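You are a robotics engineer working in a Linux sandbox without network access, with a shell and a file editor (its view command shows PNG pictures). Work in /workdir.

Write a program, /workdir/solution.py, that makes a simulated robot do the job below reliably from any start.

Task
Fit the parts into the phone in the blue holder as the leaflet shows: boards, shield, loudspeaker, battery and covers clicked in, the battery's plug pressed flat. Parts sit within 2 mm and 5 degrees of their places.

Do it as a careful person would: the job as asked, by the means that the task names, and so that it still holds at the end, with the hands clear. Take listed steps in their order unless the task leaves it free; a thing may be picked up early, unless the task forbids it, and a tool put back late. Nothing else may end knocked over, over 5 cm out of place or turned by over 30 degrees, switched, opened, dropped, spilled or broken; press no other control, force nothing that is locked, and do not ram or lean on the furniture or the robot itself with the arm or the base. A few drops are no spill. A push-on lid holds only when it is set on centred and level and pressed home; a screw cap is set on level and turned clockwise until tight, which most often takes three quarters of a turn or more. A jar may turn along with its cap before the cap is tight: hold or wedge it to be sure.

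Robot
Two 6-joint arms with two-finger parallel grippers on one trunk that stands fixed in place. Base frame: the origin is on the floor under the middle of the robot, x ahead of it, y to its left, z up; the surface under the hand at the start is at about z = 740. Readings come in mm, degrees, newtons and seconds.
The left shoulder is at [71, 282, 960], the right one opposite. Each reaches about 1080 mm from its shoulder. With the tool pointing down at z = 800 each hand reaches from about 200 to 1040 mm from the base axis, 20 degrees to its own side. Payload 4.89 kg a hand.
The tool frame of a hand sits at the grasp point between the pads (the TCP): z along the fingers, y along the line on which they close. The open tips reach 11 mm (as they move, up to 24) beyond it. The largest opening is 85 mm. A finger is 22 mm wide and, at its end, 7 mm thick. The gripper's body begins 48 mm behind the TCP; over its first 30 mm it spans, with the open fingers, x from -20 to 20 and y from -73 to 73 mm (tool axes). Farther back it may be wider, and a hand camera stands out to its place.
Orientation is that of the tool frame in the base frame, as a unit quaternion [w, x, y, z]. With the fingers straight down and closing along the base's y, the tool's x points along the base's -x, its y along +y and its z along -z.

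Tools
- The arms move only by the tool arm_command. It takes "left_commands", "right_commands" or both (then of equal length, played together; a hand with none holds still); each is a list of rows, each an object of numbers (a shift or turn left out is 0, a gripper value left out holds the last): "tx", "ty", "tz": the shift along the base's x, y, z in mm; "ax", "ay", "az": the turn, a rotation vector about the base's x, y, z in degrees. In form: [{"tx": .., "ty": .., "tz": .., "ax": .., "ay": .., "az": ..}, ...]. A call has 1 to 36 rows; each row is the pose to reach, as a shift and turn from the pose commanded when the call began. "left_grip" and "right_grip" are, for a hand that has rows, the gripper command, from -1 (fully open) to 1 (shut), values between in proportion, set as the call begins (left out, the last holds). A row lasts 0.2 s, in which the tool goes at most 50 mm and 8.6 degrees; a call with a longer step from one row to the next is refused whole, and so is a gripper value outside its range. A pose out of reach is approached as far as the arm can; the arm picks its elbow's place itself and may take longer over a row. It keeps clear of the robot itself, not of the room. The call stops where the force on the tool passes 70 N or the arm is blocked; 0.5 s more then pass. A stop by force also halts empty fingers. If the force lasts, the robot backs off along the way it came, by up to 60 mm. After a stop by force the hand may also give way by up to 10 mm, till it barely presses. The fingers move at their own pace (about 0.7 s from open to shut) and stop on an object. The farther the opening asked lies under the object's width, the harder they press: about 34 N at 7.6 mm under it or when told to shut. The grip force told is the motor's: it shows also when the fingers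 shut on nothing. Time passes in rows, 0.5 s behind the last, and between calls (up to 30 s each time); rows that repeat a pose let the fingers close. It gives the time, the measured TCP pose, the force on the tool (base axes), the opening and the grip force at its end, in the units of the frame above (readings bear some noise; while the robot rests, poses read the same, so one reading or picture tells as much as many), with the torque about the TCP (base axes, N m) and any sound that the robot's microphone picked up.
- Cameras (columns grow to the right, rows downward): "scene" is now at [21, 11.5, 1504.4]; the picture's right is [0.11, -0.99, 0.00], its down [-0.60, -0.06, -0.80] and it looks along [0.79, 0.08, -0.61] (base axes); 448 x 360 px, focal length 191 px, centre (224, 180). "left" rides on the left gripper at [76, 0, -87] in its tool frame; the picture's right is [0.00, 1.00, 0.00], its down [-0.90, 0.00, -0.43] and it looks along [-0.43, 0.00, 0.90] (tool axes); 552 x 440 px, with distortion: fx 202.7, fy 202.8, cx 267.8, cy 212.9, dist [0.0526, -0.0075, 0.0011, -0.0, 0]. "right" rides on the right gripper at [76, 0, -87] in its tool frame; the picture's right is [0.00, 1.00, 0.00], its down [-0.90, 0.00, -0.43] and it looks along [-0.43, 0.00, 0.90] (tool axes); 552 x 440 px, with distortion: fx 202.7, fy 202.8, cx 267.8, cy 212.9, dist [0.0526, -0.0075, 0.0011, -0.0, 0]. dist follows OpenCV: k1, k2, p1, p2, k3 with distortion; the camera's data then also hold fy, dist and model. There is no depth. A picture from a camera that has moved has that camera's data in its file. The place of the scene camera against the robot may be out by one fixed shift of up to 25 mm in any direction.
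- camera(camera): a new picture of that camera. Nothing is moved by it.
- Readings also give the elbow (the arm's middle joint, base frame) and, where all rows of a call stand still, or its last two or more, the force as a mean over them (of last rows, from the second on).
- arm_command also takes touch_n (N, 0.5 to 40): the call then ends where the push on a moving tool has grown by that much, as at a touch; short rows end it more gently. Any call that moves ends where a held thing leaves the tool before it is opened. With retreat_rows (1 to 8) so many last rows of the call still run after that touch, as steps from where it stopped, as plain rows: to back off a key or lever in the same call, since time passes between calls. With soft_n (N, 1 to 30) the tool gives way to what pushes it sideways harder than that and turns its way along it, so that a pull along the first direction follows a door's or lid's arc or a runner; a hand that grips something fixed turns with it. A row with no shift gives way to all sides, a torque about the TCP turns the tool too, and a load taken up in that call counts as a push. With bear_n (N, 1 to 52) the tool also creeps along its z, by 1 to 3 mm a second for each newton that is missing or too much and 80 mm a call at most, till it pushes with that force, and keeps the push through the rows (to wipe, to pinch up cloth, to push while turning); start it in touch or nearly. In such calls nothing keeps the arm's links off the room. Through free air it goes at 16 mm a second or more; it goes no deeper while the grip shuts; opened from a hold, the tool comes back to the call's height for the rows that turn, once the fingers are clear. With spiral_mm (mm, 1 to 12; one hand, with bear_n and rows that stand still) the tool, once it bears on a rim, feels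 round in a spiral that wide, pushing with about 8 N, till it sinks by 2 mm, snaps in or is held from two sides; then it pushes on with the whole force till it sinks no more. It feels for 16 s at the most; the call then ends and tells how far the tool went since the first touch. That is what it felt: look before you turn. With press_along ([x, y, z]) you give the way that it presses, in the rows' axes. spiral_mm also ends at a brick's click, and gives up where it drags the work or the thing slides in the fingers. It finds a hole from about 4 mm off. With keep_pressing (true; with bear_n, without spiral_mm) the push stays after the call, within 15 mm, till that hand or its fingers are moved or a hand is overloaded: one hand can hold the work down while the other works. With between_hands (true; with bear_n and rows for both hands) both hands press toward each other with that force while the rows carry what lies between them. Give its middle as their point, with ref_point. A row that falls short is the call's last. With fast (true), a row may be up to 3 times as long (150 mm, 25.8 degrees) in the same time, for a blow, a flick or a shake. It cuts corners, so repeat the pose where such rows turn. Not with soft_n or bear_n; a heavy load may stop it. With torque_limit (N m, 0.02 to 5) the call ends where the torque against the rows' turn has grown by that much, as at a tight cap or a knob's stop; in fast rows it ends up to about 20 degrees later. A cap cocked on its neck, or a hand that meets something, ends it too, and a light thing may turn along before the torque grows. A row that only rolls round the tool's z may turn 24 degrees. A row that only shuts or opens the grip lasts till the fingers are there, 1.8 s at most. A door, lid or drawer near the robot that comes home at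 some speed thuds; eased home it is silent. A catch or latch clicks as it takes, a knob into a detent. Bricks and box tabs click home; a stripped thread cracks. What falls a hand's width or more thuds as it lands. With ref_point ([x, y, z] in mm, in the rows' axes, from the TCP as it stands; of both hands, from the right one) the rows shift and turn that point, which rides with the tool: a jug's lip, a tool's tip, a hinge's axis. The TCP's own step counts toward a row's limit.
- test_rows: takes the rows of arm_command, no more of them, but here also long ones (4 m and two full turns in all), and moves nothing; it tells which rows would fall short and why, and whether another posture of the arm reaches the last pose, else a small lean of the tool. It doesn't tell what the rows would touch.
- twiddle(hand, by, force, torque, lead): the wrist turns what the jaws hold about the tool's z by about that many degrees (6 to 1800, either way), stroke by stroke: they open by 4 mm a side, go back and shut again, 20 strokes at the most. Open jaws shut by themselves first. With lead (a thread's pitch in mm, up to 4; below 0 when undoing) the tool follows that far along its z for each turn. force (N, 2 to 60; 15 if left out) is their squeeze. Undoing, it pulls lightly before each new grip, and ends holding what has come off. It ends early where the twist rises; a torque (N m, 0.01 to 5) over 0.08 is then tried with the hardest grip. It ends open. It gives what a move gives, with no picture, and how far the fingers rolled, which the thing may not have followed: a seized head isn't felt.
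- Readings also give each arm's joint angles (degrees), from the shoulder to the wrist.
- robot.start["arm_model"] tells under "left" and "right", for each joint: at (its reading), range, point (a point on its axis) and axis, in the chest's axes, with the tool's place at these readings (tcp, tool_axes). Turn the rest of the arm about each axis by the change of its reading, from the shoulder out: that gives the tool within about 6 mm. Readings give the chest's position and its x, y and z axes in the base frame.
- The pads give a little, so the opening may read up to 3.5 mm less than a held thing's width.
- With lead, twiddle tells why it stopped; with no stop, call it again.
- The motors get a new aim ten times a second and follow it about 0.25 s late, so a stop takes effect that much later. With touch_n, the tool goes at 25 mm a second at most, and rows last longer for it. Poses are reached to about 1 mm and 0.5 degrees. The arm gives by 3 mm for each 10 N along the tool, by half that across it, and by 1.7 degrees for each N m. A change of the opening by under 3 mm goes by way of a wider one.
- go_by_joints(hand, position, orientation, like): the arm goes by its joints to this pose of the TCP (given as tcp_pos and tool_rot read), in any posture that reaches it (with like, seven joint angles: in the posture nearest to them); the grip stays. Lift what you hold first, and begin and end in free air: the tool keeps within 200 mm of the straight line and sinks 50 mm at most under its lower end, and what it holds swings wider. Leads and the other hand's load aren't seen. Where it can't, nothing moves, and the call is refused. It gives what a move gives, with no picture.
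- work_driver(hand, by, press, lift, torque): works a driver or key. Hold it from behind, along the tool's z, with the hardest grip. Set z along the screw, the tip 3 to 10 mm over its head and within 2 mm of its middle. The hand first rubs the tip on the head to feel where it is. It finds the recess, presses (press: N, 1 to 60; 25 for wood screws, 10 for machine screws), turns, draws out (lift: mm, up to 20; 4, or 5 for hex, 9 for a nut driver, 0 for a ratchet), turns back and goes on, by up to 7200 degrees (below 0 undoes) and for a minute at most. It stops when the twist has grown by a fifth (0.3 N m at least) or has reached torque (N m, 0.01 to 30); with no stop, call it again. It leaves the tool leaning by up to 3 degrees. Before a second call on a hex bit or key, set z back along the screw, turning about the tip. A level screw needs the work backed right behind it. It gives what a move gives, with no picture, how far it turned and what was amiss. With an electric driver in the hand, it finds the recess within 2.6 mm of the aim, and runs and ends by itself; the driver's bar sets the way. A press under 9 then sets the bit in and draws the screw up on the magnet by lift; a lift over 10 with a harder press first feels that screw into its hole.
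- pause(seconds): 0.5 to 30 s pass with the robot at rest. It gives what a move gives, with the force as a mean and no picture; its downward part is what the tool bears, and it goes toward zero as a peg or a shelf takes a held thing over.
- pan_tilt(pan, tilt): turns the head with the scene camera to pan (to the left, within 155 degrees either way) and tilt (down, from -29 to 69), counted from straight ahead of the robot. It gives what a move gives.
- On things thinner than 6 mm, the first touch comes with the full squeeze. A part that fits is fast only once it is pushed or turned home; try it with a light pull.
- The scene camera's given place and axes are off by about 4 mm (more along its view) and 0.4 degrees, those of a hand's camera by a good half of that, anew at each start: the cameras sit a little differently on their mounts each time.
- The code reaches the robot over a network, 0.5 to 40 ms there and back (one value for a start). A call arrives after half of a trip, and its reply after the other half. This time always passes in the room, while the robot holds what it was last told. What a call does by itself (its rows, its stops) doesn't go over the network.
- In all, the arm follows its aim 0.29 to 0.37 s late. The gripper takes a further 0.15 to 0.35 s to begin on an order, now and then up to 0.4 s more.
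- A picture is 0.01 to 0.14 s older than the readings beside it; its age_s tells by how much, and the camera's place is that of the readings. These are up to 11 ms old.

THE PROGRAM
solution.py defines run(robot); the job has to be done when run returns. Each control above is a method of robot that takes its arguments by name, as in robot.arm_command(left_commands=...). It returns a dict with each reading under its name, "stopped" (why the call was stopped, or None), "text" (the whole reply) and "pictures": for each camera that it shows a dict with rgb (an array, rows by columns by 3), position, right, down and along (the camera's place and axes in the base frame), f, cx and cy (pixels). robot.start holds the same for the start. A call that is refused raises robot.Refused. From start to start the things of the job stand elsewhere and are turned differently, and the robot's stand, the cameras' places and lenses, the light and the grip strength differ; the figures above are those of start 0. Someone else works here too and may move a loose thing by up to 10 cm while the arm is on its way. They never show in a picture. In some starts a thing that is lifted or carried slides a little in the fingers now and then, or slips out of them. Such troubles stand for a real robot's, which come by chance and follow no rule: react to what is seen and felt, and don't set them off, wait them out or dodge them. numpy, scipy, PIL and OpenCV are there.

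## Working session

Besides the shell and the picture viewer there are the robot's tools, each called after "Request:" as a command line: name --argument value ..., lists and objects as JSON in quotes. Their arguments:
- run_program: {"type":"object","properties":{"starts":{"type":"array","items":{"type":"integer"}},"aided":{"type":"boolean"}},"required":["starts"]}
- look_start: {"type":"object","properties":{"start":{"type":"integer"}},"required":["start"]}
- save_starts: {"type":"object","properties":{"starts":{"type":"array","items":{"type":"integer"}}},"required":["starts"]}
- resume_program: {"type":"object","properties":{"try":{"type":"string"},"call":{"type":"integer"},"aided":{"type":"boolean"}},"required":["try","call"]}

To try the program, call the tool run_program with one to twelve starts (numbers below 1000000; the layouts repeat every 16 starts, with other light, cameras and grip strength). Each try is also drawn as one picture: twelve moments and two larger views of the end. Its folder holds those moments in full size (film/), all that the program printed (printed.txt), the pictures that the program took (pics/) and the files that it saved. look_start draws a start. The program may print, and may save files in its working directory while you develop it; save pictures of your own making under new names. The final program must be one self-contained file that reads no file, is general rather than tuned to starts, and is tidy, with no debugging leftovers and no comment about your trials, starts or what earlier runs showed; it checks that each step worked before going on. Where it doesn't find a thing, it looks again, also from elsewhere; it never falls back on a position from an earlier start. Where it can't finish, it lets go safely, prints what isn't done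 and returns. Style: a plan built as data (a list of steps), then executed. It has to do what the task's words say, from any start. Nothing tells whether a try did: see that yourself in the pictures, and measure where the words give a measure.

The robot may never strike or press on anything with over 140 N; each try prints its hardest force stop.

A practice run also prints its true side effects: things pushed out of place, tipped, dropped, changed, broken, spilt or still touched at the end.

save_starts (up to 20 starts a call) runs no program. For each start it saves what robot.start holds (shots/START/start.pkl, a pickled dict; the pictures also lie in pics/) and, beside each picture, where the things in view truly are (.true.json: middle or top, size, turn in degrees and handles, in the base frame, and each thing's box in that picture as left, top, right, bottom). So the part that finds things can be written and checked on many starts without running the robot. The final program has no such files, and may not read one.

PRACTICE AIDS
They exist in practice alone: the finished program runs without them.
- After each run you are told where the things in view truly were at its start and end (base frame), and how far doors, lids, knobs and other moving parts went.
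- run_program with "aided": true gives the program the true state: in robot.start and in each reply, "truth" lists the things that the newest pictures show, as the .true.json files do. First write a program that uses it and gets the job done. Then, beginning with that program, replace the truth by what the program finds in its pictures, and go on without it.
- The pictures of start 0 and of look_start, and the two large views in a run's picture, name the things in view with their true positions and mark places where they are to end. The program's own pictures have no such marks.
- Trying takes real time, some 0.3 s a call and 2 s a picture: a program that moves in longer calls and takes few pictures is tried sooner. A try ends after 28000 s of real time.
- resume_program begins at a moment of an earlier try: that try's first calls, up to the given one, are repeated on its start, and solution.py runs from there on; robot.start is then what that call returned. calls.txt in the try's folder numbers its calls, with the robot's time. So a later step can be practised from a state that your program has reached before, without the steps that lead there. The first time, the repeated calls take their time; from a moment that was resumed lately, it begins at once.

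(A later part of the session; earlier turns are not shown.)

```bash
    print(f"[{STATE['spy'].n}] {kind} {part.name[:14] if part else ''} {text}"); EVENTS.append(dict(n=STATE['spy'].n, kind=kind, part=part and part.name, truth=part and TRUTH.get(part.name), **k))
def after(cls, name, report):
    inner = getattr(cls, name)
    def wrapped(*a, **k):
        r = inner(*a, **k); report(r, *a, **k); return r
    setattr(cls, name, wrapped)
after(Job, 'calibrate', lambda r, j, side: ev('CALIB', None, f"{side} {P(j.phone)} blur {j.hand.blur:.2f} cast {j.hand.cast}", phone=j.phone))
after(Job, 'find_parts', lambda r, j: ev('PARTS', None, f"{len(j.loose)} boards {[(P(p), round(b[0].length), round(b[0].width)) for p, b in j.stands if b[0].length > 100]} wrong {[p.name for p, q in j.loose.items() if p.name in TRUTH and norm(q[:2, 3] - TRUTH[p.name]['centre'][:2]) > 4]}"))
after(Job, 'inspect', lambda r, j, part, point: ev('SEE', part, f"{r[0]:.2f} " + (f"off {j.offset(part, r[1])} tilt {tilt_of(r[1]):.0f}" if norm(j.offset(part, r[1])[:2]) < 9 else P(r[1])) + f" {tr(part)}" + (f" PHONE {gap(j.holder, j.phone)}" if j.phone is not j.holder else ''), score=r[0], pose=r[1], off=j.offset(part, r[1])))
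after(Job, 'in_hand', lambda r, j, part, held: ev('HELD', part, f"{gap(held, r[0])[:3]} w {j.hand.opening} F {j.hand.reading('gripper_force')} {tr(part)}", pose=r[1].tool @ r[0], d=gap(held, r[0])[:3]))
after(Job, 'press', lambda r, j, part, off: ev('PRESS', part, f"{r} {j.hand.sounds}", ok=r))
after(Job, 'press_plug', lambda r, j: ev('PLUG', None, ''))
_best = best_grasp
def best_grasp(hands, part, pose, home, spare, relief):
    g = _best(hands, part, pose, home, spare, relief)
    t = None if g is None else pose @ g.grip.tool
    ev('GRASP', part, 'none' if g is None else f"{g.hand.side} lean {np.degrees(np.arcsin(-t[2, 0])):.0f} head {wrap(yaw_of(t) + 180):.0f} span {g.grip.span} rise {g.rise:.1f} cost {g.grip.cost:.1f} {'home' if norm(gap(home, g.goal)[:3]) < 1 else 'spare ' + P(g.goal)}")
    return g
PLAN = [Step(s.words, getattr(Job, s.action.__name__), s.arguments) for s in PLAN]
_run = run
def run(robot):
    t = time.time()
    try: _run(Spy(robot))
    except Exception: print(traceback.format_exc())
    pickle.dump(LOG, open('log.pkl', 'wb')); pickle.dump(CALLS, open('calls.pkl', 'wb')); pickle.dump(EVENTS, open('events.pkl', 'wb'))
    print('real', round(time.time() - t), 'cpu', round(time.process_time()))
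    print('\n' * 4000)
EOF
cat > mk.sh <<'EOF'
cd /workdir; cat src/[a-g]_*.py src/z_debug.py "$@" > solution.py; python3 -c "import solution"; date
EOF
sed -i "s/l\['mount'\],l\['blur'\])/l['mount'],l['blur'],l.get('cast',1.0))/" vw.py
sh mk.sh; export OMP_NUM_THREADS=1 OPENBLAS_NUM_THREADS=1; cat > d16.py <<'EOF'
from ds import *
import time
ims=[]
class R: 
    start=pickle.load(open('shots/0/start.pkl','rb')); n=0
S.STATE['spy']=R
for r in runs('016'):
    L=load(r); cast=casts(r,L); ph=phone_of(r)
    for l in L[:2]:
        v=view(l); print(r,[(P(fit([v],HOLDER,p,scales=(4,2))[0]),round(a),round(b)) for p,a,b in patches([v],shift(760,0,750),350,lambda red,green,blue:(blue>1.4*red)&(blue>green))],ph[:2,3])
    sv=[l for l in L if l['notes'].get('kind')=='survey' and l['notes']['tag']=='start']; S.TRUTH.update(sv[-1]['truth'])
    j=Job(R); j.holder=j.phone=ph; j.overview={0:[bview(l,cast) for l in sv]}; t0=time.time(); j.find_parts(); t1=time.time()
    rel=j.relief(None); im=cv2.cvtColor(((rel.heights-738)*9).clip(0,255).astype(np.uint8),8); o=[]
    for st in PLAN[4:]:
        if not st.arguments: continue
        p=st.arguments[0]; pose=j.loose[p]
        g=S._best(j.hands_for(pose[:3,3]),p,pose,j.home(p),ph@shift(0,-130,-10),j.relief(p)); t=pose@g.grip.tool
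        del j.loose[p]; rel=j.relief(p); a,b=pose[:3,3],g.goal[:3,3]
        c,h=rel.way(a,b,[b]+list(ph[:3,3]+grid((40,200),20).reshape(-1,3)-(120,0,0)),p); j.fitted.append(p)
        o.append(f"{g.hand.side[0]}{np.degrees(np.arcsin(-t[2,0])):.0f}/{g.rise:.0f}/{h-740:.0f}"+('' if norm(b-j.home(p)[:3,3])<1 else 'SPARE'))
        cv2.polylines(im,[rel.cells(np.array([a,c,b]))],False,tuple(int(x) for x in np.array(COLOURS[p.body.material][::-1])*2.5),1,cv2.LINE_AA)
    print('   ',*o,round(t1-t0),round(time.time()-t1))
    x,y=rel.cells(ph[:3,3]); ims.append(np.ascontiguousarray(im[y-370:y+370,x-200:x+110].transpose(1,0,2)[::-1,::-1]))
sheet(ims,2,'pics/v.png')
EOF
python3 d16.py
```

```text
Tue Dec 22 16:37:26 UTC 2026
016_start0 [('[812.9 -49.2 750. ] 90.0 tilt 0', 194, 106)] [815. -50.]
016_start0 [('[813.9 -49.5 750. ] 90.0 tilt 0', 194, 102)] [815. -50.]
[0] PARTS  12 boards [('[770.  176.7 745. ] 170.7 tilt 0', 199, 180), ('[ 826.4 -309.8  745. ] 167.1 tilt 0', 200, 180)] wrong []
    l0/-6/18 l0/-6/18 l0/-7/18 l0/-7/18 l0/-6/18 l0/-5/18 l12/-6/18 r0/-6/18 r0/-8/18 r0/-4/26 r-14/-8/18 l0/-4/18 10 1
016_start10 [('[866.1 -98.9 750. ] 90.1 tilt 0', 194, 106)] [ 865. -100.]
016_start10 [('[866.4 -99.4 750. ] 90.1 tilt 0', 196, 106)] [ 865. -100.]
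[0] PARTS  12 boards [('[841.3 140.8 745. ] 178.3 tilt 0', 199, 179), ('[ 816.3 -346.9  745. ] 10.9 tilt 0', 200, 180)] wrong []
    r4/-6/18 l4/-6/18 l2/-7/18 l0/-7/18 l10/-6/18 r4/-5/18 r22/-6/18 r0/-6/18 r0/-8/18 r0/-4/18 r0/-8/18 l10/-4/18 10 1
016_start11 [('[760.4 -97.9 750. ] 90.0 tilt 0', 196, 104)] [ 765. -100.]
016_start11 [('[761.9 -98.1 750. ] 89.7 tilt 0', 196, 98)] [ 765. -100.]
[0] PARTS  12 boards [('[731.3 149.  745. ] 174.1 tilt 0', 199, 180), ('[ 729.4 -363.5  745. ] 20.0 tilt 0', 200, 181)] wrong []
    l0/-6/18 l0/-6/18 l0/-7/18 l0/-7/18 l0/-6/18 l0/-5/18 r0/-6/18 r0/-6/18 r0/-8/18 r0/-4/18 r-12/-8/18 l0/-4/18 11 1
016_start21 [('[960.5 -49.3 750. ] 90.2 tilt 0', 194, 110)] [965. -50.]
016_start21 [('[962.1 -49.9 750. ] 89.9 tilt 0', 196, 108)] [965. -50.]
[0] PARTS  12 boards [('[873. 199. 745.] 180.0 tilt 0', 192, 178), ('[ 932.6 -287.5  745. ] 21.0 tilt 0', 200, 180)] wrong []
    l30/-6/18 l24/-6/18 l20/-7/18 l16/-7/18 l28/-6/18 l28/-5/18 l2/-6/12SPARE r14/-6/18 r8/-8/18 r16/-4/18 r14/-8/18 l28/-4/18 10 1
016_start6 [('[ 914.9 -104.3  750. ] 89.9 tilt 0', 194, 108)] [ 915. -100.]
016_start6 [('[ 914.4 -104.5  750. ] 90.1 tilt 0', 198, 108)] [ 915. -100.]
[0] PARTS  12 boards [('[858.9 115.3 745. ] 173.7 tilt 0', 199, 180), ('[ 933.9 -323.6  745. ] 11.6 tilt 0', 200, 180)] wrong ['earpiece']Traceback (most recent call last):
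  File "/workdir/d16.py", line 17, in <module>
    g=S._best(j.hands_for(pose[:3,3]),p,pose,j.home(p),ph@shift(0,-130,-10),j.relief(p)); t=pose@g.grip.tool
                                                                                                 ^^^^^^
AttributeError: 'NoneType' object has no attribute 'grip'
```

View /workdir/pics/v.png

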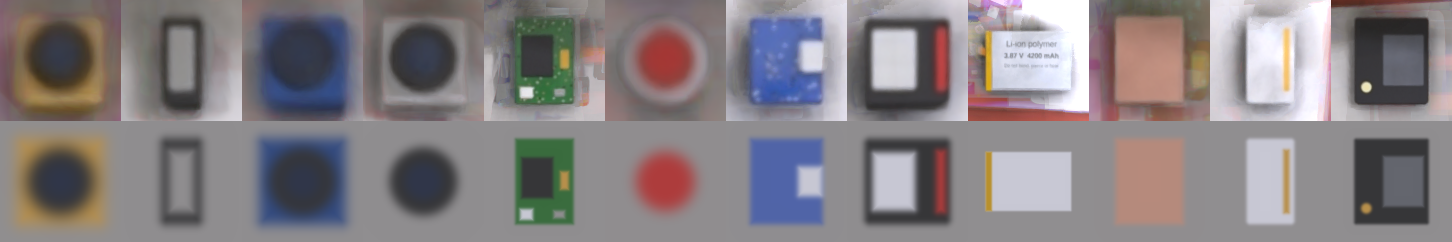

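```bash
cd /workdir && ls && wc -l src/*.py && cat mk.sh && cat src/a_head.py src/b_models.py
```

```text
br.sh
c1.pkl
c1.py
c2.py
c3.py
c4.py
c5.pkl
c5.py
c6.py
cal.pkl
calls.py
cam.py
d1.pkl
d1.py
d10.pkl
d10.py
d11.py
d12.py
d13.py
d14.py
d15.pkl
d15.py
d16.py
d2.py
d3.py
d4.py
d5.py
d6.py
d7.py
d8.pkl
d8.py
d9.py
ds.py
e1.py
e10.py
e2.py
e3.py
e4.py
e5.py
e6.py
e7.py
e8.py
e9.py
fit0.py
gr.py
hist.py
mk.sh
mos.py
old
pics
runs
shots
solution.py
src
start0
t2.py
t3.py
t4.py
t5.py
truth.py
vw.py
x_common.py
xlib.py
   68 src/a_head.py
  119 src/b_models.py
  220 src/c_vision.py
  121 src/d_search.py
  157 src/e_arm.py
   82 src/f_plan.py
  367 src/g_job.py
   59 src/z_debug.py
 1193 total
cd /workdir; cat src/[a-g]_*.py src/z_debug.py "$@" > solution.py; python3 -c "import solution"; date
"""Fit the parts into the phone in the blue holder, in the leaflet's order.

Lengths are in mm, angles in degrees, forces in N. Poses are 4 x 4 matrices.
"""
from collections import namedtuple
from dataclasses import dataclass
from functools import lru_cache
from itertools import product

import cv2
import numpy as np
from numpy.linalg import inv, norm
from scipy.spatial.transform import Rotation
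from scipy.special import ndtr


# ---------------------------------------------------------------- geometry

def frame(position=(0, 0, 0), axes=np.eye(3)):
    pose = np.eye(4)
    pose[:3, :3], pose[:3, 3] = axes, position
    return pose


def shift(x=0.0, y=0.0, z=0.0):
    return frame((x, y, z))


def turn(x=0.0, y=0.0, z=0.0):
    return frame(axes=Rotation.from_rotvec((x, y, z), degrees=True).as_matrix())


def from_six(six):
    return shift(*six[:3]) @ turn(*six[3:])


def to_six(pose):
    return np.r_[pose[:3, 3], Rotation.from_matrix(pose[:3, :3]).as_rotvec(degrees=True)]


def gap(start, end):
    """The shift and the turn, in the base's axes, that lead from one pose to another."""
    return np.r_[end[:3, 3] - start[:3, 3], to_six(end @ inv(start))[3:]]


def moved(pose, six):
    """The pose after a shift and a turn about its own origin, both in the base's axes."""
    return frame(pose[:3, 3] + six[:3], turn(*six[3:])[:3, :3] @ pose[:3, :3])


def up(pose, height):
    return shift(z=height) @ pose


def carry(pose, points):
    return np.asarray(points, float) @ pose[:3, :3].T + pose[:3, 3]


def yaw_of(pose):
    return np.degrees(np.arctan2(pose[1, 0], pose[0, 0]))


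def tilt_of(pose):
    return np.degrees(np.arccos(np.clip(pose[2, 2], -1, 1)))


def wrap(angle, period=360):
    return (angle + period / 2) % period - period / 2


# ---------------------------------------------------------------- the things

# A rounded box between two heights. It is a flat patch where they are equal,
# and a pocket where its face lies under its base.
Block = namedtuple("Block", "x y length width radius base face material", defaults=[None])


def disc(x, y, diameter, base, face, material=None):
    return Block(x, y, diameter, diameter, diameter / 2, base, face, material)


@dataclass(frozen=True, eq=False)
class Part:
    name: str
    blocks: tuple           # the first one is the body
    place: tuple            # where its origin belongs, in the phone's axes
    period: int = 360       # the turn after which it looks the same; 0 if it is round
    clicks: bool = True

    @property
    def body(self):
        return self.blocks[0]

    @property
    def top(self):
        return max(block.face for block in self.blocks)


COLOURS = {"black": (27, 27, 28), "glass": (24, 27, 37), "graphite": (50, 51, 55),
           "steel": (72, 71, 72), "white": (100, 100, 106), "gold": (92, 72, 38),
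           "yellow": (92, 72, 22), "copper": (91, 69, 62), "red": (87, 30, 30),
           "green": (29, 54, 31), "blue": (40, 50, 84), "navy": (25, 37, 64), "brass": (76, 60, 34)}
GREY = 64               # the phone's frame, on the same scale

BENCH_HEIGHT = 740.0
BENCH, BOARD, POST = -10.0, -5.0, 2.0               # heights in the phone's axes
FLOOR, DECK, RIM = 3.0, 5.5, 8.5
PLAY = 0.35

FRONT_CAMERA = Part("front camera", (
    Block(0, 0, 8.5, 8.5, 0.6, 0, 3.0, "brass"),
    disc(0, 0, 6.6, 3.0, 3.7, "black"), disc(0, 0, 3.4, 3.9, 3.9, "glass")),
    (-74.75, 24, FLOOR), 90, clicks=False)
EARPIECE = Part("earpiece", (
    Block(0, 0, 7, 15, 1, 0, 3.2, "black"), Block(0, 0, 4.5, 11, 0.5, 3.5, 3.5, "steel")),
    (-75.5, 3, FLOOR), 180, clicks=False)
WIDE_CAMERA = Part("wide camera", (
    Block(0, 0, 11, 11, 0.6, 0, 3.9, "navy"),
    disc(0, 0, 8.6, 3.9, 4.7, "black"), disc(0, 0, 4.5, 4.9, 4.9, "glass")),
    (-51, -26, FLOOR), 90, clicks=False)
MAIN_CAMERA = Part("main camera", (
    Block(0, 0, 14, 14, 0.6, 0, 4.2, "steel"),
    disc(0, 0, 11, 4.2, 5.0, "black"), disc(0, 0, 5.9, 5.2, 5.2, "glass")),
    (-70, -26, FLOOR), 90, clicks=False)
MAIN_BOARD = Part("main board", (
    Block(0, 0, 32, 47, 0.5, 0, 1.8, "green"), Block(-4, 2, 17.4, 22.4, 0, 1.8, 3.0, "black"),
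    Block(11, 0.5, 4.6, 10, 0, 2.1, 2.1, "gold"), Block(-9.9, -18.1, 7, 6, 0, 1.8, 2.8, "white"),
    Block(8.1, -18.1, 6, 4, 0, 1.8, 2.6, "steel")),
    (-53, 7.5, FLOOR))
SHIELD = Part("copper shield can", (
    Block(0, 0, 19.8, 25, 0.5, -1.2, 0.55, "copper"),),
    (-57, 9.5, FLOOR + 3), 180)
MOTOR = Part("vibration motor", (
    disc(0, 0, 10, 0, 3.4, "steel"), disc(0, 0, 6.7, 3.4, 3.4, "red")),
    (66, 26.5, FLOOR), 0, clicks=False)
CHARGING_BOARD = Part("charging board", (
    Block(0, 0, 22, 26, 0.5, 0, 1.8, "blue"), Block(7.2, 0, 7.3, 9, 0.5, 1.8, 3.9, "white")),
    (66, 5, FLOOR))
LOUDSPEAKER = Part("loudspeaker box", (
    Block(0, 0, 22, 22, 1.5, 0, 4.7, "black"), Block(-3.5, 0, 11, 15, 0.5, 5, 5, "white"),
    Block(8.6, 0, 2.4, 16, 0.5, 5, 5, "red")),
    (66, -22, FLOOR))
ANTENNA_COVER = Part("white antenna cover", (
    Block(0, 0, 24, 43, 2, -2, 0.5, "white"), Block(8, 0, 3, 32, 0.5, 0.6, 0.6, "gold")),
    (65.8, 12, DECK + 2))
BATTERY = Part("yellow-edged phone battery", (
    Block(0, 0, 84, 58, 1, 0, 4.1, "white"), Block(-39, 0, 6, 58, 0, 0, 4.3, "yellow")),
    (9, 0, FLOOR))
MAIN_COVER = Part("main board cover", (
    Block(0, 0, 44.4, 51, 1.5, -2, 0.5, "black"), Block(7.1, 0, 24, 30, 0, 0.65, 0.65, "graphite"),
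    disc(-15, -16, 6, 0.7, 0.7, "gold")),
    (-56.9, 8, DECK + 2))

POCKETED = (FRONT_CAMERA, EARPIECE, WIDE_CAMERA, MAIN_CAMERA, MAIN_BOARD, MOTOR,
            CHARGING_BOARD, LOUDSPEAKER, BATTERY)
PARTS = POCKETED + (SHIELD, ANTENNA_COVER, MAIN_COVER)

SCREWS = [(x, y) for x in (-90, 90) for y in (-44, 44)]
HOLDER = ((Block(0, 0, 196, 104, 6, BENCH, 3.9),)
          + tuple(disc(x, y, 9, 4, 5.8) for x, y in SCREWS)
          + tuple(disc(x, y, 4, 6.5, 6.5) for x, y in SCREWS))
BAY_MARKS = (Block(9, 12, 84, 8, 0, 2.9, 2.9), Block(9, -14, 84, 12, 0, 2.9, 2.9),
             Block(26, -1, 15, 7, 0, 2.9, 2.9))
BRASS_DOTS = tuple(disc(x, y, 3.4, 5.65, 5.65) for x, y in
                   ((-32, 33), (48, 33), (76, 23), (48, -33), (-41, -33), (-60, -34)))


def pocket(part):
    body = part.body
    radius = 0 if part.period else body.radius + PLAY
    return Block(*part.place[:2], body.length + 2 * PLAY, body.width + 2 * PLAY, radius, DECK, FLOOR)


POCKETS = tuple(pocket(part) for part in POCKETED)
EMPTY_PHONE = HOLDER + BAY_MARKS + BRASS_DOTS + POCKETS
SHELL = (Block(0, 0, 164, 76, 8, 0, RIM), Block(0, 0, 160, 72, 6, RIM, DECK))
RAISED_PLUG = Block(-47, 8, 11, 8, 0, 0, 14)        # in the battery's axes

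PAD = 11.0              # half the width of a finger
WIDEST = 85.0
MOUNT = shift(75.7, 0, -86.8) @ turn(y=-25.5) @ turn(z=90)      # the hand camera on the tool


def tip_length(opening):
    """How far the fingertips reach beyond the TCP."""
    return np.interp(opening, (0, 12.7, 26.3, 42.8, 54, 64.3, 75, 85.2),
                     (24.1, 24.3, 23.7, 22.0, 20.2, 18.0, 14.9, 10.9))
```

```bash
cd /workdir && cat src/c_vision.py src/d_search.py
```

```text
# ---------------------------------------------------------------- fitting outlines to pictures

CELL = 10               # pictures are compared in square cells of this many pixels
GRAIN = 6.0             # the variance of a pixel that no model explains
FLAT = (0, 1, 5)        # the freedoms of a thing that lies at a known height


@lru_cache(maxsize=None)
def pixel_rays(rows, columns, lens, distortion):
    fx, fy, cx, cy = lens
    pixels = np.stack(np.meshgrid(np.arange(columns), np.arange(rows)), -1).astype(float)
    plain = cv2.undistortPointsIter(
        pixels.reshape(-1, 1, 2), np.array([[fx, 0, cx], [0, fy, cy], [0, 0, 1]]),
        np.array(distortion), None, None, (3, 30, 1e-6)).reshape(rows, columns, 2)
    return np.dstack([plain, np.ones((rows, columns))]).astype(np.float32)


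def cells_of(image):
    """Cuts an image into two staggered grids of cells: cells x pixels x channels."""
    windows = np.lib.stride_tricks.sliding_window_view(image, (CELL, CELL), (0, 1))
    return np.concatenate([windows[first::CELL, first::CELL].reshape(-1, image.shape[2], CELL ** 2)
                           for first in (0, CELL // 2)]).transpose(0, 2, 1)


class View:
    """A hand camera's picture, with the pose of the tool that took it."""

    def __init__(self, picture, tool, opening, mount, blur, cast=1.0):
        self.rgb = np.asarray(picture["rgb"], np.float32)
        self.lens = (picture["f"], picture.get("fy", picture["f"]), picture["cx"], picture["cy"])
        self.distortion = tuple(picture.get("dist", np.zeros(5)))
        self.tool, self.mount, self.blur, self.cast = tool, mount, blur, cast
        self.clear = self.past_gripper(opening)
        self.scales = {}

    @property
    def camera(self):
        return self.tool @ self.mount

    def pixels(self, points):
        """Where points, given in the camera's axes, show in the picture."""
        depth = np.maximum(points[..., 2], 1e-3)
        x, y = points[..., 0] / depth, points[..., 1] / depth
        (fx, fy, cx, cy), (k1, k2, p1, p2, k3) = self.lens, self.distortion
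        x, y = np.clip(x, -20, 20), np.clip(y, -20, 20)
        r = np.minimum(x * x + y * y, 4)
        bulge = 1 + r * (k1 + r * (k2 + r * k3))
        return np.stack([fx * (x * bulge + 2 * p1 * x * y + p2 * (r + 2 * x * x)) + cx,
                         fy * (y * bulge + p1 * (r + 2 * y * y) + 2 * p2 * x * y) + cy], -1)

    def past_gripper(self, opening):
        """Marks the pixels that the gripper does not hide."""
        y, z = opening / 2, tip_length(opening)
        finger = ((y - 0.3, z + 0.5), (y + 8, z + 0.5), (y - 0.3, z - 40), (y + 20, z - 40))
        links = ((y - 1, z - 38), (y + 26, z - 36), (0.3 * y + 8, -58), (85, -58),
                 (0.5 * y + 48, z - 40 - 0.3 * (WIDEST - opening)))
        palm = ((0, -47), (60, -47), (0, -80), (60, -80))
        clear = np.ones(self.rgb.shape[:2], np.uint8)
        for half, section in ((PAD + 0.5, finger), (14, links), (20, palm)):
            for side in (-1, 1):
                corners = [(a, side * b, c) for a in (-half, half) for b, c in section]
                shown = self.pixels(carry(inv(self.mount), corners)).round().astype(np.int32)
                cv2.fillConvexPoly(clear, cv2.convexHull(shown), 0)
        return clear

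    def cells(self, scale):
        """Colours, rays and clear pixels of the cells of the picture shrunk by a factor."""
        if scale not in self.scales:
            def shrunk(image):
                return cv2.resize(image, None, fx=1 / scale, fy=1 / scale, interpolation=cv2.INTER_AREA)
            rgb = self.rgb if scale == 1 else cv2.GaussianBlur(self.rgb, (0, 0), 0.8 * scale)
            clear = cells_of(shrunk(self.clear.astype(np.float32))[..., None] > 0.99)
            keep = clear.mean((1, 2)) > 0.3
            rays = cells_of(shrunk(pixel_rays(*self.clear.shape, self.lens, self.distortion)))[keep]
            self.scales[scale] = (cells_of(shrunk(rgb))[keep], rays, rays.mean(1),
                                  clear[keep].astype(np.float32))
        return self.scales[scale]

    def sample(self, points):
        """The colours at a grid of points of the room, and which of them are in sight."""
        where = self.pixels(carry(inv(self.camera), points)).astype(np.float32)
        return (cv2.remap(self.rgb, where, None, cv2.INTER_LINEAR),
                cv2.remap(self.clear, where, None, cv2.INTER_NEAREST) > 0)


@lru_cache(maxsize=None)
def outline(block):
    """The corners of a block's plan, anticlockwise."""
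    per_corner = 1 if block.radius < 0.1 else 2 if block.radius < 1.6 else 4
    angles = (np.arange(4 * per_corner) + 0.5) * np.pi / 2 / per_corner
    ways = np.c_[np.cos(angles), np.sin(angles)]
    core = np.array([block.length, block.width]) / 2 - block.radius
    return (block.x, block.y) + np.sign(ways) * core + ways * block.radius / np.cos(np.pi / 4 / per_corner)


def regions(blocks, eye):
    """The convex regions that blocks make for an eye, each as its edges in space."""
    def edges(corners):
        return np.stack([corners, np.roll(corners, -1, 0)], 1)

    found = []
    for block in blocks:
        face, base = (np.insert(outline(block), 2, z, 1) for z in (block.face, block.base))
        if block.face < block.base:
            found += [edges(base), np.r_[edges(base), edges(face)]]
            continue
        found.append(edges(face))
        if block.face > block.base:
            raised = eye + (base - eye) * (eye[2] - block.face) / (eye[2] - block.base)
            hull = cv2.convexHull(np.r_[face, raised][:, :2].astype(np.float32), returnPoints=False)
            found.append(edges(np.r_[face, base][hull[:, 0]]))
    return found


def compare(view, blocks, seen_at, motions, scale=1):
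    """Compares blocks, at a pose in the camera's axes, with a picture.

    Every region takes its best colour anew in each cell, so light and shade do not matter,
    and cells that the blocks do not explain count for little. Returns the normal equations
    for the motions (each a function from a small amount to a pose) with the picture's blur
    as the last unknown, and how well the outlines match.
    """
    colours, rays, middles, clear = view.cells(scale)
    blur = view.blur if scale == 1 else np.hypot(view.blur / scale, 0.85)
    shapes = regions(blocks, inv(seen_at)[:3, 3])
    edges = np.vstack(shapes)

    def lines_at(pose):
        ends = carry(pose, edges)
        normal = np.cross(ends[:, 1], ends[:, 0])
        return normal / (norm(normal[:, :2], axis=1, keepdims=True) + 1e-12) * view.lens[0] / scale / blur

    lines = lines_at(seen_at)
    rates = np.zeros(lines.shape + (len(motions) + 1,), np.float32)
    for i, motion in enumerate(motions):
        rates[..., i] = (lines_at(motion(0.01)) - lines) / 0.01
    rates[..., -1] = -lines / blur
    lines, unknowns = lines.astype(np.float32), rates.shape[2]

    crossings, count, first = [], np.zeros(len(colours), int), 0
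    for shape in shapes:
        own = lines[first:first + len(shape)]
        crossed = np.nonzero(np.abs((middles @ own.T).min(1)) < 0.55 * CELL / blur + 1)[0]
        depth = rays[crossed] @ own.T
        crossings.append((crossed, count[crossed], depth.min(2), depth.argmin(2) + first))
        count[crossed] += 1
        first += len(shape)
    cell, slot, depth, edge = (np.concatenate(column) for column in zip(*crossings))
    if not len(cell):
        return np.zeros((unknowns, unknowns)), np.zeros(unknowns), 0.0

    used, row = np.unique(cell, return_inverse=True)
    slots, mask = count.max() + 1, clear[used]
    cover = np.zeros((len(used), CELL ** 2, slots), np.float32)
    cover[row, :, slot] = ndtr(depth) - 0.5
    cover[..., -1] = 1
    cover *= mask
    seen, area = colours[used] * mask, mask.sum((1, 2))
    across = cover.transpose(0, 2, 1)
    solver = inv(across @ cover + np.diag([0.15] * (slots - 1) + [1e-6]).astype(np.float32)) @ across
    paint = solver @ seen
    miss = seen - cover @ paint
    left = (miss ** 2).sum((1, 2)) / area / 3 + GRAIN
    whole = (((seen - seen.sum(1, keepdims=True) / area[:, None, None]) * mask) ** 2).sum((1, 2)) / area / 3 + GRAIN

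    slope = np.zeros((len(used), CELL ** 2, unknowns, slots), np.float32)
    slope[row, :, :, slot] = (np.einsum("cpi,cpin->cpn", rays[cell], rates[edge])
                              * np.exp(-depth ** 2 / 2)[..., None] * clear[cell] / np.sqrt(2 * np.pi))
    change = (slope.reshape(len(used), -1, slots) @ paint).reshape(len(used), CELL ** 2, -1)
    change -= cover @ (solver @ change)
    weight = left[:, None, None] ** -0.5
    change = (change * weight).reshape(-1, unknowns, 3).transpose(0, 2, 1).reshape(-1, unknowns).astype(float)
    return change.T @ change, change.T @ (miss * weight).ravel(), float(np.log(whole / left).mean())


def fit(views, blocks, pose, free=FLAT, scales=(2, 1)):
    """Moves a pose along its free axes till the blocks match the pictures; also tells how well."""
    axes = np.eye(6)[list(free)]
    for scale in scales:
        for _ in range(12):
            terms = []
            for view in views:
                seen_at = inv(view.camera) @ pose
                terms.append(compare(view, blocks, seen_at,
                                     [lambda by, a=a: seen_at @ from_six(a * by) for a in axes], scale))
            normal, pull, match = (sum(column) for column in zip(*terms))
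            step = 1.3 * np.linalg.solve(normal[:-1, :-1] + np.eye(len(axes)), pull[:-1])
            pose = pose @ from_six(step @ axes)
            if norm(step) < 0.02 * scale:
                break
    return pose, match / len(views)


def fit_mount(views, blocks, pose, free, scales):
    """Fits a thing's pose, and with it the camera's mount and blur, which it sets in the views."""
    axes, mount, blur = np.eye(6)[list(free)], views[0].mount, views[0].blur
    stiffness = np.r_[np.zeros(len(axes)), 30, 30, 30, 1500, 1500, 1500, 0]
    for scale in scales:
        for _ in range(8):
            terms = []
            for view in views:
                seen_at = inv(view.camera) @ pose
                motions = [lambda by, a=a: seen_at @ from_six(a * by) for a in axes]
                motions += [lambda by, a=a: from_six(-a * by) @ seen_at for a in np.eye(6)]
                terms.append(compare(view, blocks, seen_at, motions, scale))
            normal, pull, match = (sum(column) for column in zip(*terms))
            off = np.r_[np.zeros(len(axes)), to_six(inv(MOUNT) @ mount), 0]
            held = stiffness / scale ** 3
            step = 1.2 * np.linalg.solve(normal + np.diag(held + 1), pull - held * off)
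            pose = pose @ from_six(step[:len(axes)] @ axes)
            mount = mount @ from_six(step[len(axes):-1])
            if scale == 1:
                blur = float(np.clip(blur + 0.7 * step[-1], 0.5, 2.5))
            for view in views:
                view.mount, view.blur = mount, blur
            if norm(step[:-1]) < 0.04 * scale:
                break
    return pose, match / len(views)


# ---------------------------------------------------------------- searching pictures

def grid(half, pitch):
    """Points in a plane, evenly round its origin."""
    xs, ys = (pitch * np.arange(-n, n + 1) for n in np.ceil(np.multiply(half, (1, 1)) / pitch))
    return np.dstack(np.meshgrid(xs, ys, 0))


def plan_view(views, plane, points):
    """The views blended on a plane, nearer ones counting for more; black where none sees it."""
    points = carry(plane, points)
    total, weights = 0, 1e-9
    for view in views:
        colours, seen = view.sample(points)
        weight = (seen / ((points - view.camera[:3, 3]) ** 2 / 1e4).sum(2) ** 3)[..., None]
        total, weights = total + weight * colours / view.cast, weights + weight
    return (total / weights).astype(np.float32)


def edge_field(image):
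    """The way that edges run, as vectors of twice the angle, and their strength."""
    down, along = np.gradient(np.atleast_3d(image), axis=(0, 1))
    return (np.dstack([(along ** 2 - down ** 2).mean(2), (2 * along * down).mean(2)]),
            (along ** 2 + down ** 2).mean(2, keepdims=True))


def tints(image):
    """Brightness and two hues, such that more light only adds to the first."""
    return (np.log(image + 2) @ np.array([[0.18, 1, 0], [0.18, -1, -1], [0.18, 0, 1]])).astype(np.float32)


def outside(block, points):
    """How far points lie outside a block's plan."""
    past = np.abs(points[..., :2] - block[:2]) - np.divide(block[2:4], 2) + block.radius
    return norm(np.maximum(past, 0), axis=-1) + np.minimum(past.max(-1), 0) - block.radius


@lru_cache(maxsize=None)
def template(blocks, yaw, pitch, blur):
    """How blocks look from above: their tints, how much each pixel counts, and their edges."""
    points = carry(turn(z=-yaw), grid(np.hypot(*blocks[0][2:4]) / 2 + blur, pitch))
    image, edges, length = np.array(COLOURS[blocks[0].material]), 0, 0
    for block in blocks:
        cover = ndtr(-outside(block, points) / blur)
        image = image + cover[..., None] * (COLOURS[block.material] - image)
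        if block.material != "glass":
            field, strength = edge_field(cover)
            edges, length = edges + field, length + strength.sum()
    weight = ndtr(-1.5 * outside(blocks[0], points) / blur - 1)
    return tints(image), (weight / weight.sum()).astype(np.float32), (edges / length).astype(np.float32)


def likeness(image, blocks, yaws, pitch, blur):
    """For each yaw and pixel, how much the image there looks like the blocks: 1 at most."""
    def summed(values, weights):
        return cv2.matchTemplate(values, weights, cv2.TM_CCORR)

    seen = tints(image)
    field, strength = edge_field(np.log(image + 10))
    field, squares, light = field / (strength + 0.04 ** 2), (seen ** 2).sum(2), seen[..., 0].copy()
    scores = []
    for yaw in yaws:
        tint, weight, edges = template(blocks, yaw, pitch, blur)
        weighted = tint * weight[..., None]
        power, brightness = (tint * weighted).sum(), weighted[..., 0].sum()
        miss = (summed(squares, weight) - 2 * summed(seen, weighted) + power
                - 0.7 * (summed(light, weight) - brightness) ** 2)
        leeway = 1 + 30 * (power - brightness ** 2)
        scores.append(summed(field, edges) - 3 * np.sqrt(np.maximum(miss, 0) / leeway + 0.03 ** 2))
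    return np.array(scores)


def spot(views, part, planes, half, count, blur):
    """The likeliest poses of a part that lies on one of some parallel planes, the best first."""
    pitch = float(np.clip(part.body.length / 16, 0.7 * blur, 2))
    points = grid(np.add(half, np.hypot(*part.body[2:4]) / 2 + 2), pitch)
    yaws = np.arange(0, part.period or 1, 7.5 if part.body.width > 30 else 15)
    scores = np.array([likeness(plan_view(views, plane @ shift(z=(part.body.face + part.top) / 2), points),
                                part.blocks, yaws, pitch, float(np.hypot(blur, 0.5 * pitch))) for plane in planes])
    border = (len(points) - scores.shape[2]) // 2
    points, best, found = points[border:-border, border:-border], scores.max((0, 1)), []
    for _ in range(count):
        row, column = np.unravel_index(best.argmax(), best.shape)
        level, yaw = np.unravel_index(scores[..., row, column].argmax(), scores.shape[:2])
        found.append((best[row, column], planes[level] @ shift(*points[row, column]) @ turn(z=yaws[yaw])))
        best[norm(points - points[row, column], axis=2) < max(8, part.body.length / 2)] = -np.inf
    return found


def locate(views, part, point):
    """Finds a part that lies near a point, level or aslant: its likeness and its pose."""
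    def spotted(slant):
        planes = [shift(point[0], point[1], BENCH_HEIGHT + z) @ slant for z in np.arange(0, 22, 2.4)]
        return spot(views, part, planes, 14, 1, 0.8)[0]

    def best_fit(starts, free):
        free += (5,) if part.period else ()
        return max((fit(views, part.blocks, start, free, (1,)) for start in starts), key=lambda f: f[1])

    level, match = best_fit([spotted(np.eye(4))[1]], (0, 1, 2))
    aslant, better = best_fit([level], (0, 1, 2, 3, 4))
    if better > 1.04 * match:
        slants = sorted((spotted(turn(*np.multiply(way, angle))) for angle in (15, 35)
                         for way in ((1, 0), (0, 1), (-1, 0), (0, -1))), key=lambda s: -s[0])
        aslant, better = best_fit([aslant, slants[0][1], slants[1][1]], (0, 1, 2, 3, 4))
    pose = aslant if better > 1.13 * match else level
    return spot(views, part, [pose], 0, 1, 0.8)[0][0], pose


def patches(views, plane, half, belongs):
    """The rectangles round the larger patches of some colour on a plane: pose, length and width."""
    points = grid(half, 2)
    mask = belongs(*plan_view(views, plane, points).transpose(2, 0, 1)).astype(np.uint8)
    mask = cv2.morphologyEx(mask, cv2.MORPH_OPEN, np.ones((3, 3), np.uint8))
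    for contour in cv2.findContours(mask, cv2.RETR_EXTERNAL, cv2.CHAIN_APPROX_SIMPLE)[0]:
        corners = points[contour[:, 0, 1], contour[:, 0, 0], :2].astype(np.float32)
        middle, sides, angle = cv2.minAreaRect(corners)
        if min(sides) > 60:
            yield plane @ shift(*middle) @ turn(z=angle + 90 * (sides[0] < sides[1])), max(sides), min(sides)
```

```bash
cd /workdir && cat src/e_arm.py src/f_plan.py
```

```text
# ---------------------------------------------------------------- the hands

ARM_SPAN = 803.0        # shoulder to wrist, with the elbow still a little bent
STEEPEST = 42           # the lean at which the hand camera still clears the bench
CLEAR_HEIGHT = BENCH_HEIGHT + 33        # fingertips at this height pass over the work
ROW_KEYS = ("tx", "ty", "tz", "ax", "ay", "az")


class Trouble(Exception):
    """A step did not work out."""


def pointing(lean=0.0):
    """The tool's turn with the fingers down, closing along y and leaning out along x."""
    return turn(y=180 - lean)


@lru_cache(maxsize=None)
def finger_points(opening, stroke=0):
    """Points on the ends and backs of the fingers while they open by a stroke, in the tool's axes."""
    across = np.linspace(-PAD - 0.3, PAD + 0.3, 13)
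    section = [(y, 0) for y in np.linspace(0, 7.5 + stroke / 2, 7)] + [(9.5 + stroke / 2, 7), (12 + stroke / 2, 14)]
    return np.array([(x, side * (opening / 2 + y), tip_length(opening) - back)
                     for x, side, (y, back) in product(across, (-1, 1), section)])


class Hand:
    def __init__(self, robot, side):
        self.robot, self.side, self.reply = robot, side, robot.start
        self.outward = 1 if side == "left" else -1
        self.root = np.add(robot.start["chest position"], robot.start["arm_model"][side]["point"][0])
        self.aim = self.pose
        self.mount, self.blur, self.cast = MOUNT, 1.0, 1.0
        self.camera_offsets, self.sounds = [], ""

    def reading(self, name):
        return np.array(self.reply[f"{self.side}_{name}"], float)

    @property
    def pose(self):
        w, x, y, z = self.reading("tool_rot")
        return frame(self.reading("tcp_pos"), Rotation.from_quat((x, y, z, w)).as_matrix())

    @property
    def opening(self):
        return float(self.reading("grip_width"))

    @property
    def holding(self):
        return self.opening > 2 and self.reading("gripper_force") > 1.5

    def stretch(self, pose):
        """The distance from shoulder to wrist that a pose of the tool asks for."""
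        wrist = pose[:3, 3] - 242 * pose[:3, 2] - self.root
        swing = np.arctan2(wrist[1], wrist[0]) + self.outward * np.arcsin(min(1, 134 / norm(wrist[:2])))
        hinge = np.array([-np.sin(swing), np.cos(swing), 0])
        link = np.cross(pose[:3, 2], hinge)
        wrist -= 100 * link / norm(link)
        return norm(wrist - hinge * (wrist @ hinge))

    def reaches(self, pose):
        """Whether the tool can get to a pose from above, with its camera not on the far side."""
        return (pose[0, 0] < 0.2 and -0.4 < -pose[2, 0] < np.sin(np.radians(STEEPEST + 1))
                and max(self.stretch(pose), self.stretch(up(pose, 25))) < ARM_SPAN)

    def over(self, site, opening, least_lean=0):
        """The pose that has the near corners of the fingertips at a site, leaning as reach demands."""
        for lean in range(least_lean, STEEPEST + 1, 2):
            pose = site @ pointing(lean) @ shift(-PAD, 0, -tip_length(opening))
            if self.reaches(pose):
                return pose
        return None

    def towards(self, site, opening, least_lean=0, spin=0):
        """A pose to look from: over a site, or as near to it as the arm gets with a slight lean."""
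        for back in range(0, 500, 4):
            pose = (site @ shift(-back) @ pointing(least_lean + min(back, 48) / 2) @ turn(z=spin)
                    @ shift(0, 0, -tip_length(opening)))
            if self.stretch(pose) < ARM_SPAN:
                return pose
        raise Trouble("a place to look from is out of reach")

    def play(self, poses, opening=None, **options):
        """Runs through poses, one a row. Tells whether a touch that was asked for ended them."""
        if opening is not None:
            options[f"{self.side}_grip"] = float(np.clip(1 - 2 * opening / WIDEST, -1, 1))
        for first in range(0, len(poses), 36):
            batch = poses[first:first + 36]
            rows = [dict(zip(ROW_KEYS, map(float, gap(self.aim, pose)))) for pose in batch]
            self.reply = self.robot.arm_command(**{f"{self.side}_commands": rows}, **options)
            self.sounds += self.reply.get("heard") or ""
            stopped = self.reply["stopped"] or ""
            if "as was asked" in stopped:
                way = gap(self.aim, batch[-1])
                done = gap(self.aim, self.pose)[:3] @ way[:3] / (way[:3] @ way[:3] + 1e-9)
                self.aim = moved(self.aim, way * done)
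                return True
            if stopped or "out of reach" in self.reply["text"]:
                self.aim = self.pose
                raise Trouble(stopped.split(";")[0] or "a pose was out of reach")
            self.aim = batch[-1]
        return False

    def move(self, *stops, step=35.0, rest=0, **options):
        """Goes through poses in straight lines, then rests for some rows."""
        poses = []
        for start, end in zip((self.aim,) + stops, stops):
            way = gap(start, end)
            rows = int(max(1, np.ceil(norm(way[:3]) / step), np.ceil(norm(way[3:]) / 8)))
            poses += [moved(start, way * (i + 1) / rows) for i in range(rows)]
        return self.play(poses + [stops[-1]] * rest, **options)

    def travel(self, pose, opening, rest=3):
        """Takes the empty hand to a pose, over the top of the work."""
        def raised(tool):
            return up(tool, max(0, CLEAR_HEIGHT - carry(tool, finger_points(0))[:, 2].min()))

        if norm(gap(self.aim, raised(self.aim))) > 1:
            self.move(raised(self.aim), step=10)
        self.move(raised(pose), pose, opening=opening, rest=rest)

    def touch(self, pose, force=2.0):
        """Goes slowly towards a pose. Tells whether it met something on the way."""
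        return self.move(pose, step=0.7, touch_n=force)

    def set_opening(self, opening, rest=4):
        self.play([self.aim] * rest, opening)

    def settle(self, target, tolerance, hop=(1.5, 1.5, 2)):
        """Brings the fingertips exactly to a pose. The joints stick at small steps, so it hops there."""
        tip, aim = (0, 0, tip_length(self.opening)), target
        for tries in range(15):
            miss = carry(target, tip) - carry(self.pose, tip)
            if np.all(np.abs(miss) <= np.add(tolerance, 0.02 * tries)):
                return
            aim = shift(*np.clip(0.15 * miss, -0.15, 0.15)) @ aim
            self.play([shift(*hop) @ aim, aim, aim])

    def park(self):
        rise = float(np.clip(BENCH_HEIGHT + 180 - self.aim[2, 3], 0, 140))
        self.move(shift(-0.1 * rise, 0, 0.3 * rise) @ self.aim, shift(-0.6 * rise, 0, rise) @ self.aim,
                  shift(540, 440 * self.outward, BENCH_HEIGHT + 250) @ pointing(), step=45)

    def look(self):
        """Takes a picture. The tool's pose is the mean of its reading and of the camera's."""
        picture = self.robot.camera(camera=self.side)["pictures"][self.side]
        axes = Rotation.from_matrix(np.c_[picture["right"], picture["down"], picture["along"]])
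        apart = gap(self.pose, frame(picture["position"], axes.as_matrix()) @ inv(MOUNT))
        self.camera_offsets.append(apart[:3].copy())
        apart[:3] -= np.median(self.camera_offsets, 0)
        return View(picture, moved(self.pose, apart / 2), self.opening, self.mount, self.blur, self.cast)

    def look_from(self, pose, opening=WIDEST):
        self.travel(pose, opening)
        return self.look()


# ---------------------------------------------------------------- choosing grips and ways

class Relief:
    """The heights of things on the bench, one for each square millimetre."""
    ORIGIN = (300, -700)

    def __init__(self, things):
        self.heights = np.full((1400, 900), BENCH_HEIGHT, np.float32)
        for pose, blocks in things:
            for block in blocks:
                corners = self.cells(carry(pose, np.insert(outline(block), 2, block.face, 1)))
                cv2.fillConvexPoly(self.heights, corners, float(pose[2, 3] + block.face))

    def cells(self, points):
        return np.clip(np.round(points[..., :2] - self.ORIGIN), 0, (899, 1399)).astype(np.int32)

    def under(self, points, values=None):
        cells = self.cells(points)
        return (self.heights if values is None else values)[cells[..., 1], cells[..., 0]]

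    def rise(self, points):
        """How far points have to rise to be clear of everything."""
        return float((self.under(points) - points[..., 2]).max())

    def way(self, start, end, corners, part):
        """Of the ways round some corners, the one with the least under it: its corner and height."""
        def highest(heights, deep, wide):
            return cv2.dilate(heights, np.ones((int(wide), int(deep)), np.uint8))

        def cost(points):
            return self.under(points, clutter).mean() * norm(points[-1] - points[0])

        deep, wide = part.body.width + 4, part.body.length + 24
        steps_beside, steps_ahead = (np.float32(np.abs(slope) > 1) for slope in np.gradient(self.heights))
        clutter = highest(steps_beside, deep, wide) + 0.3 * highest(steps_ahead, deep, wide) + 0.05
        legs = min((np.linspace([start, corner], [corner, end], 100, axis=1) for corner in corners),
                   key=lambda pair: cost(pair[0]) + cost(pair[1]))
        return legs[1, 0], float(self.under(legs, highest(self.heights, deep + 40, wide + 20)).max())


Grip = namedtuple("Grip", "tool span depth cost")       # the tool's pose is in the part's axes
Grasp = namedtuple("Grasp", "hand grip rise goal")      # the goal is where it can take the part
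ROOM = 6                # how much wider than a part the fingers are as they come down


@lru_cache(maxsize=None)
def grips(part):
    """The ways to hold a part by two opposite sides, each with the turn of those sides."""
    body, found = part.body, []
    depth = min(body.face - body.base + 1, 3.9)
    for side in range(0, 360, 90 if part.period else 30):
        span, width = (body.width, body.length) if side % 180 == 90 else (body.length, body.width)
        for lean, aside in product(range(-40, 61, 2), (0, -0.16, 0.16, -0.32, 0.32) if width > 20 else (0,)):
            near = 1 if lean >= 0 else -1
            corner = aside * width - near * min(PAD, 0.6 / max(np.tan(np.radians(abs(lean))), 1e-6))
            tool = (turn(z=side) @ shift(0, corner, body.face - depth) @ turn(z=90)
                    @ pointing(lean) @ shift(-near * PAD, 0, -tip_length(span)))
            found.append((side, Grip(tool, span, depth, abs(lean) / 20 + 5 * abs(aside))))
    return found


def best_grasp(hands, part, pose, home, spare, relief):
    """The best way to take a part home, or else to a spare place from which that can be done."""
    choices = []
    for side, grip in grips(part):
        tool = pose @ grip.tool
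        rise = relief.rise(carry(tool, finger_points(grip.span + 2, ROOM - 2)))
        if grip.depth - rise < 1.4:
            continue
        cost = grip.cost + 4 * max(0, rise - 1.1) + 10 * abs(tool[2, 1])
        for rank, hand in enumerate(hands):
            if side % (part.period or 1) == 0:
                choices.append((cost + 0.3 * rank + tool[0, 0], hand, grip, rise, home, [side]))
            choices.append((cost + 0.3 * rank + 5, hand, grip, rise, spare, sorted(range(-180, 180, 15), key=abs)))
    for _, hand, grip, rise, site, yaws in sorted(choices, key=lambda choice: choice[0]):
        if hand.reaches(pose @ grip.tool):
            for yaw in yaws:
                if hand.reaches(site @ turn(z=yaw) @ grip.tool):
                    return Grasp(hand, grip, rise, site @ turn(z=yaw))
    return None
```

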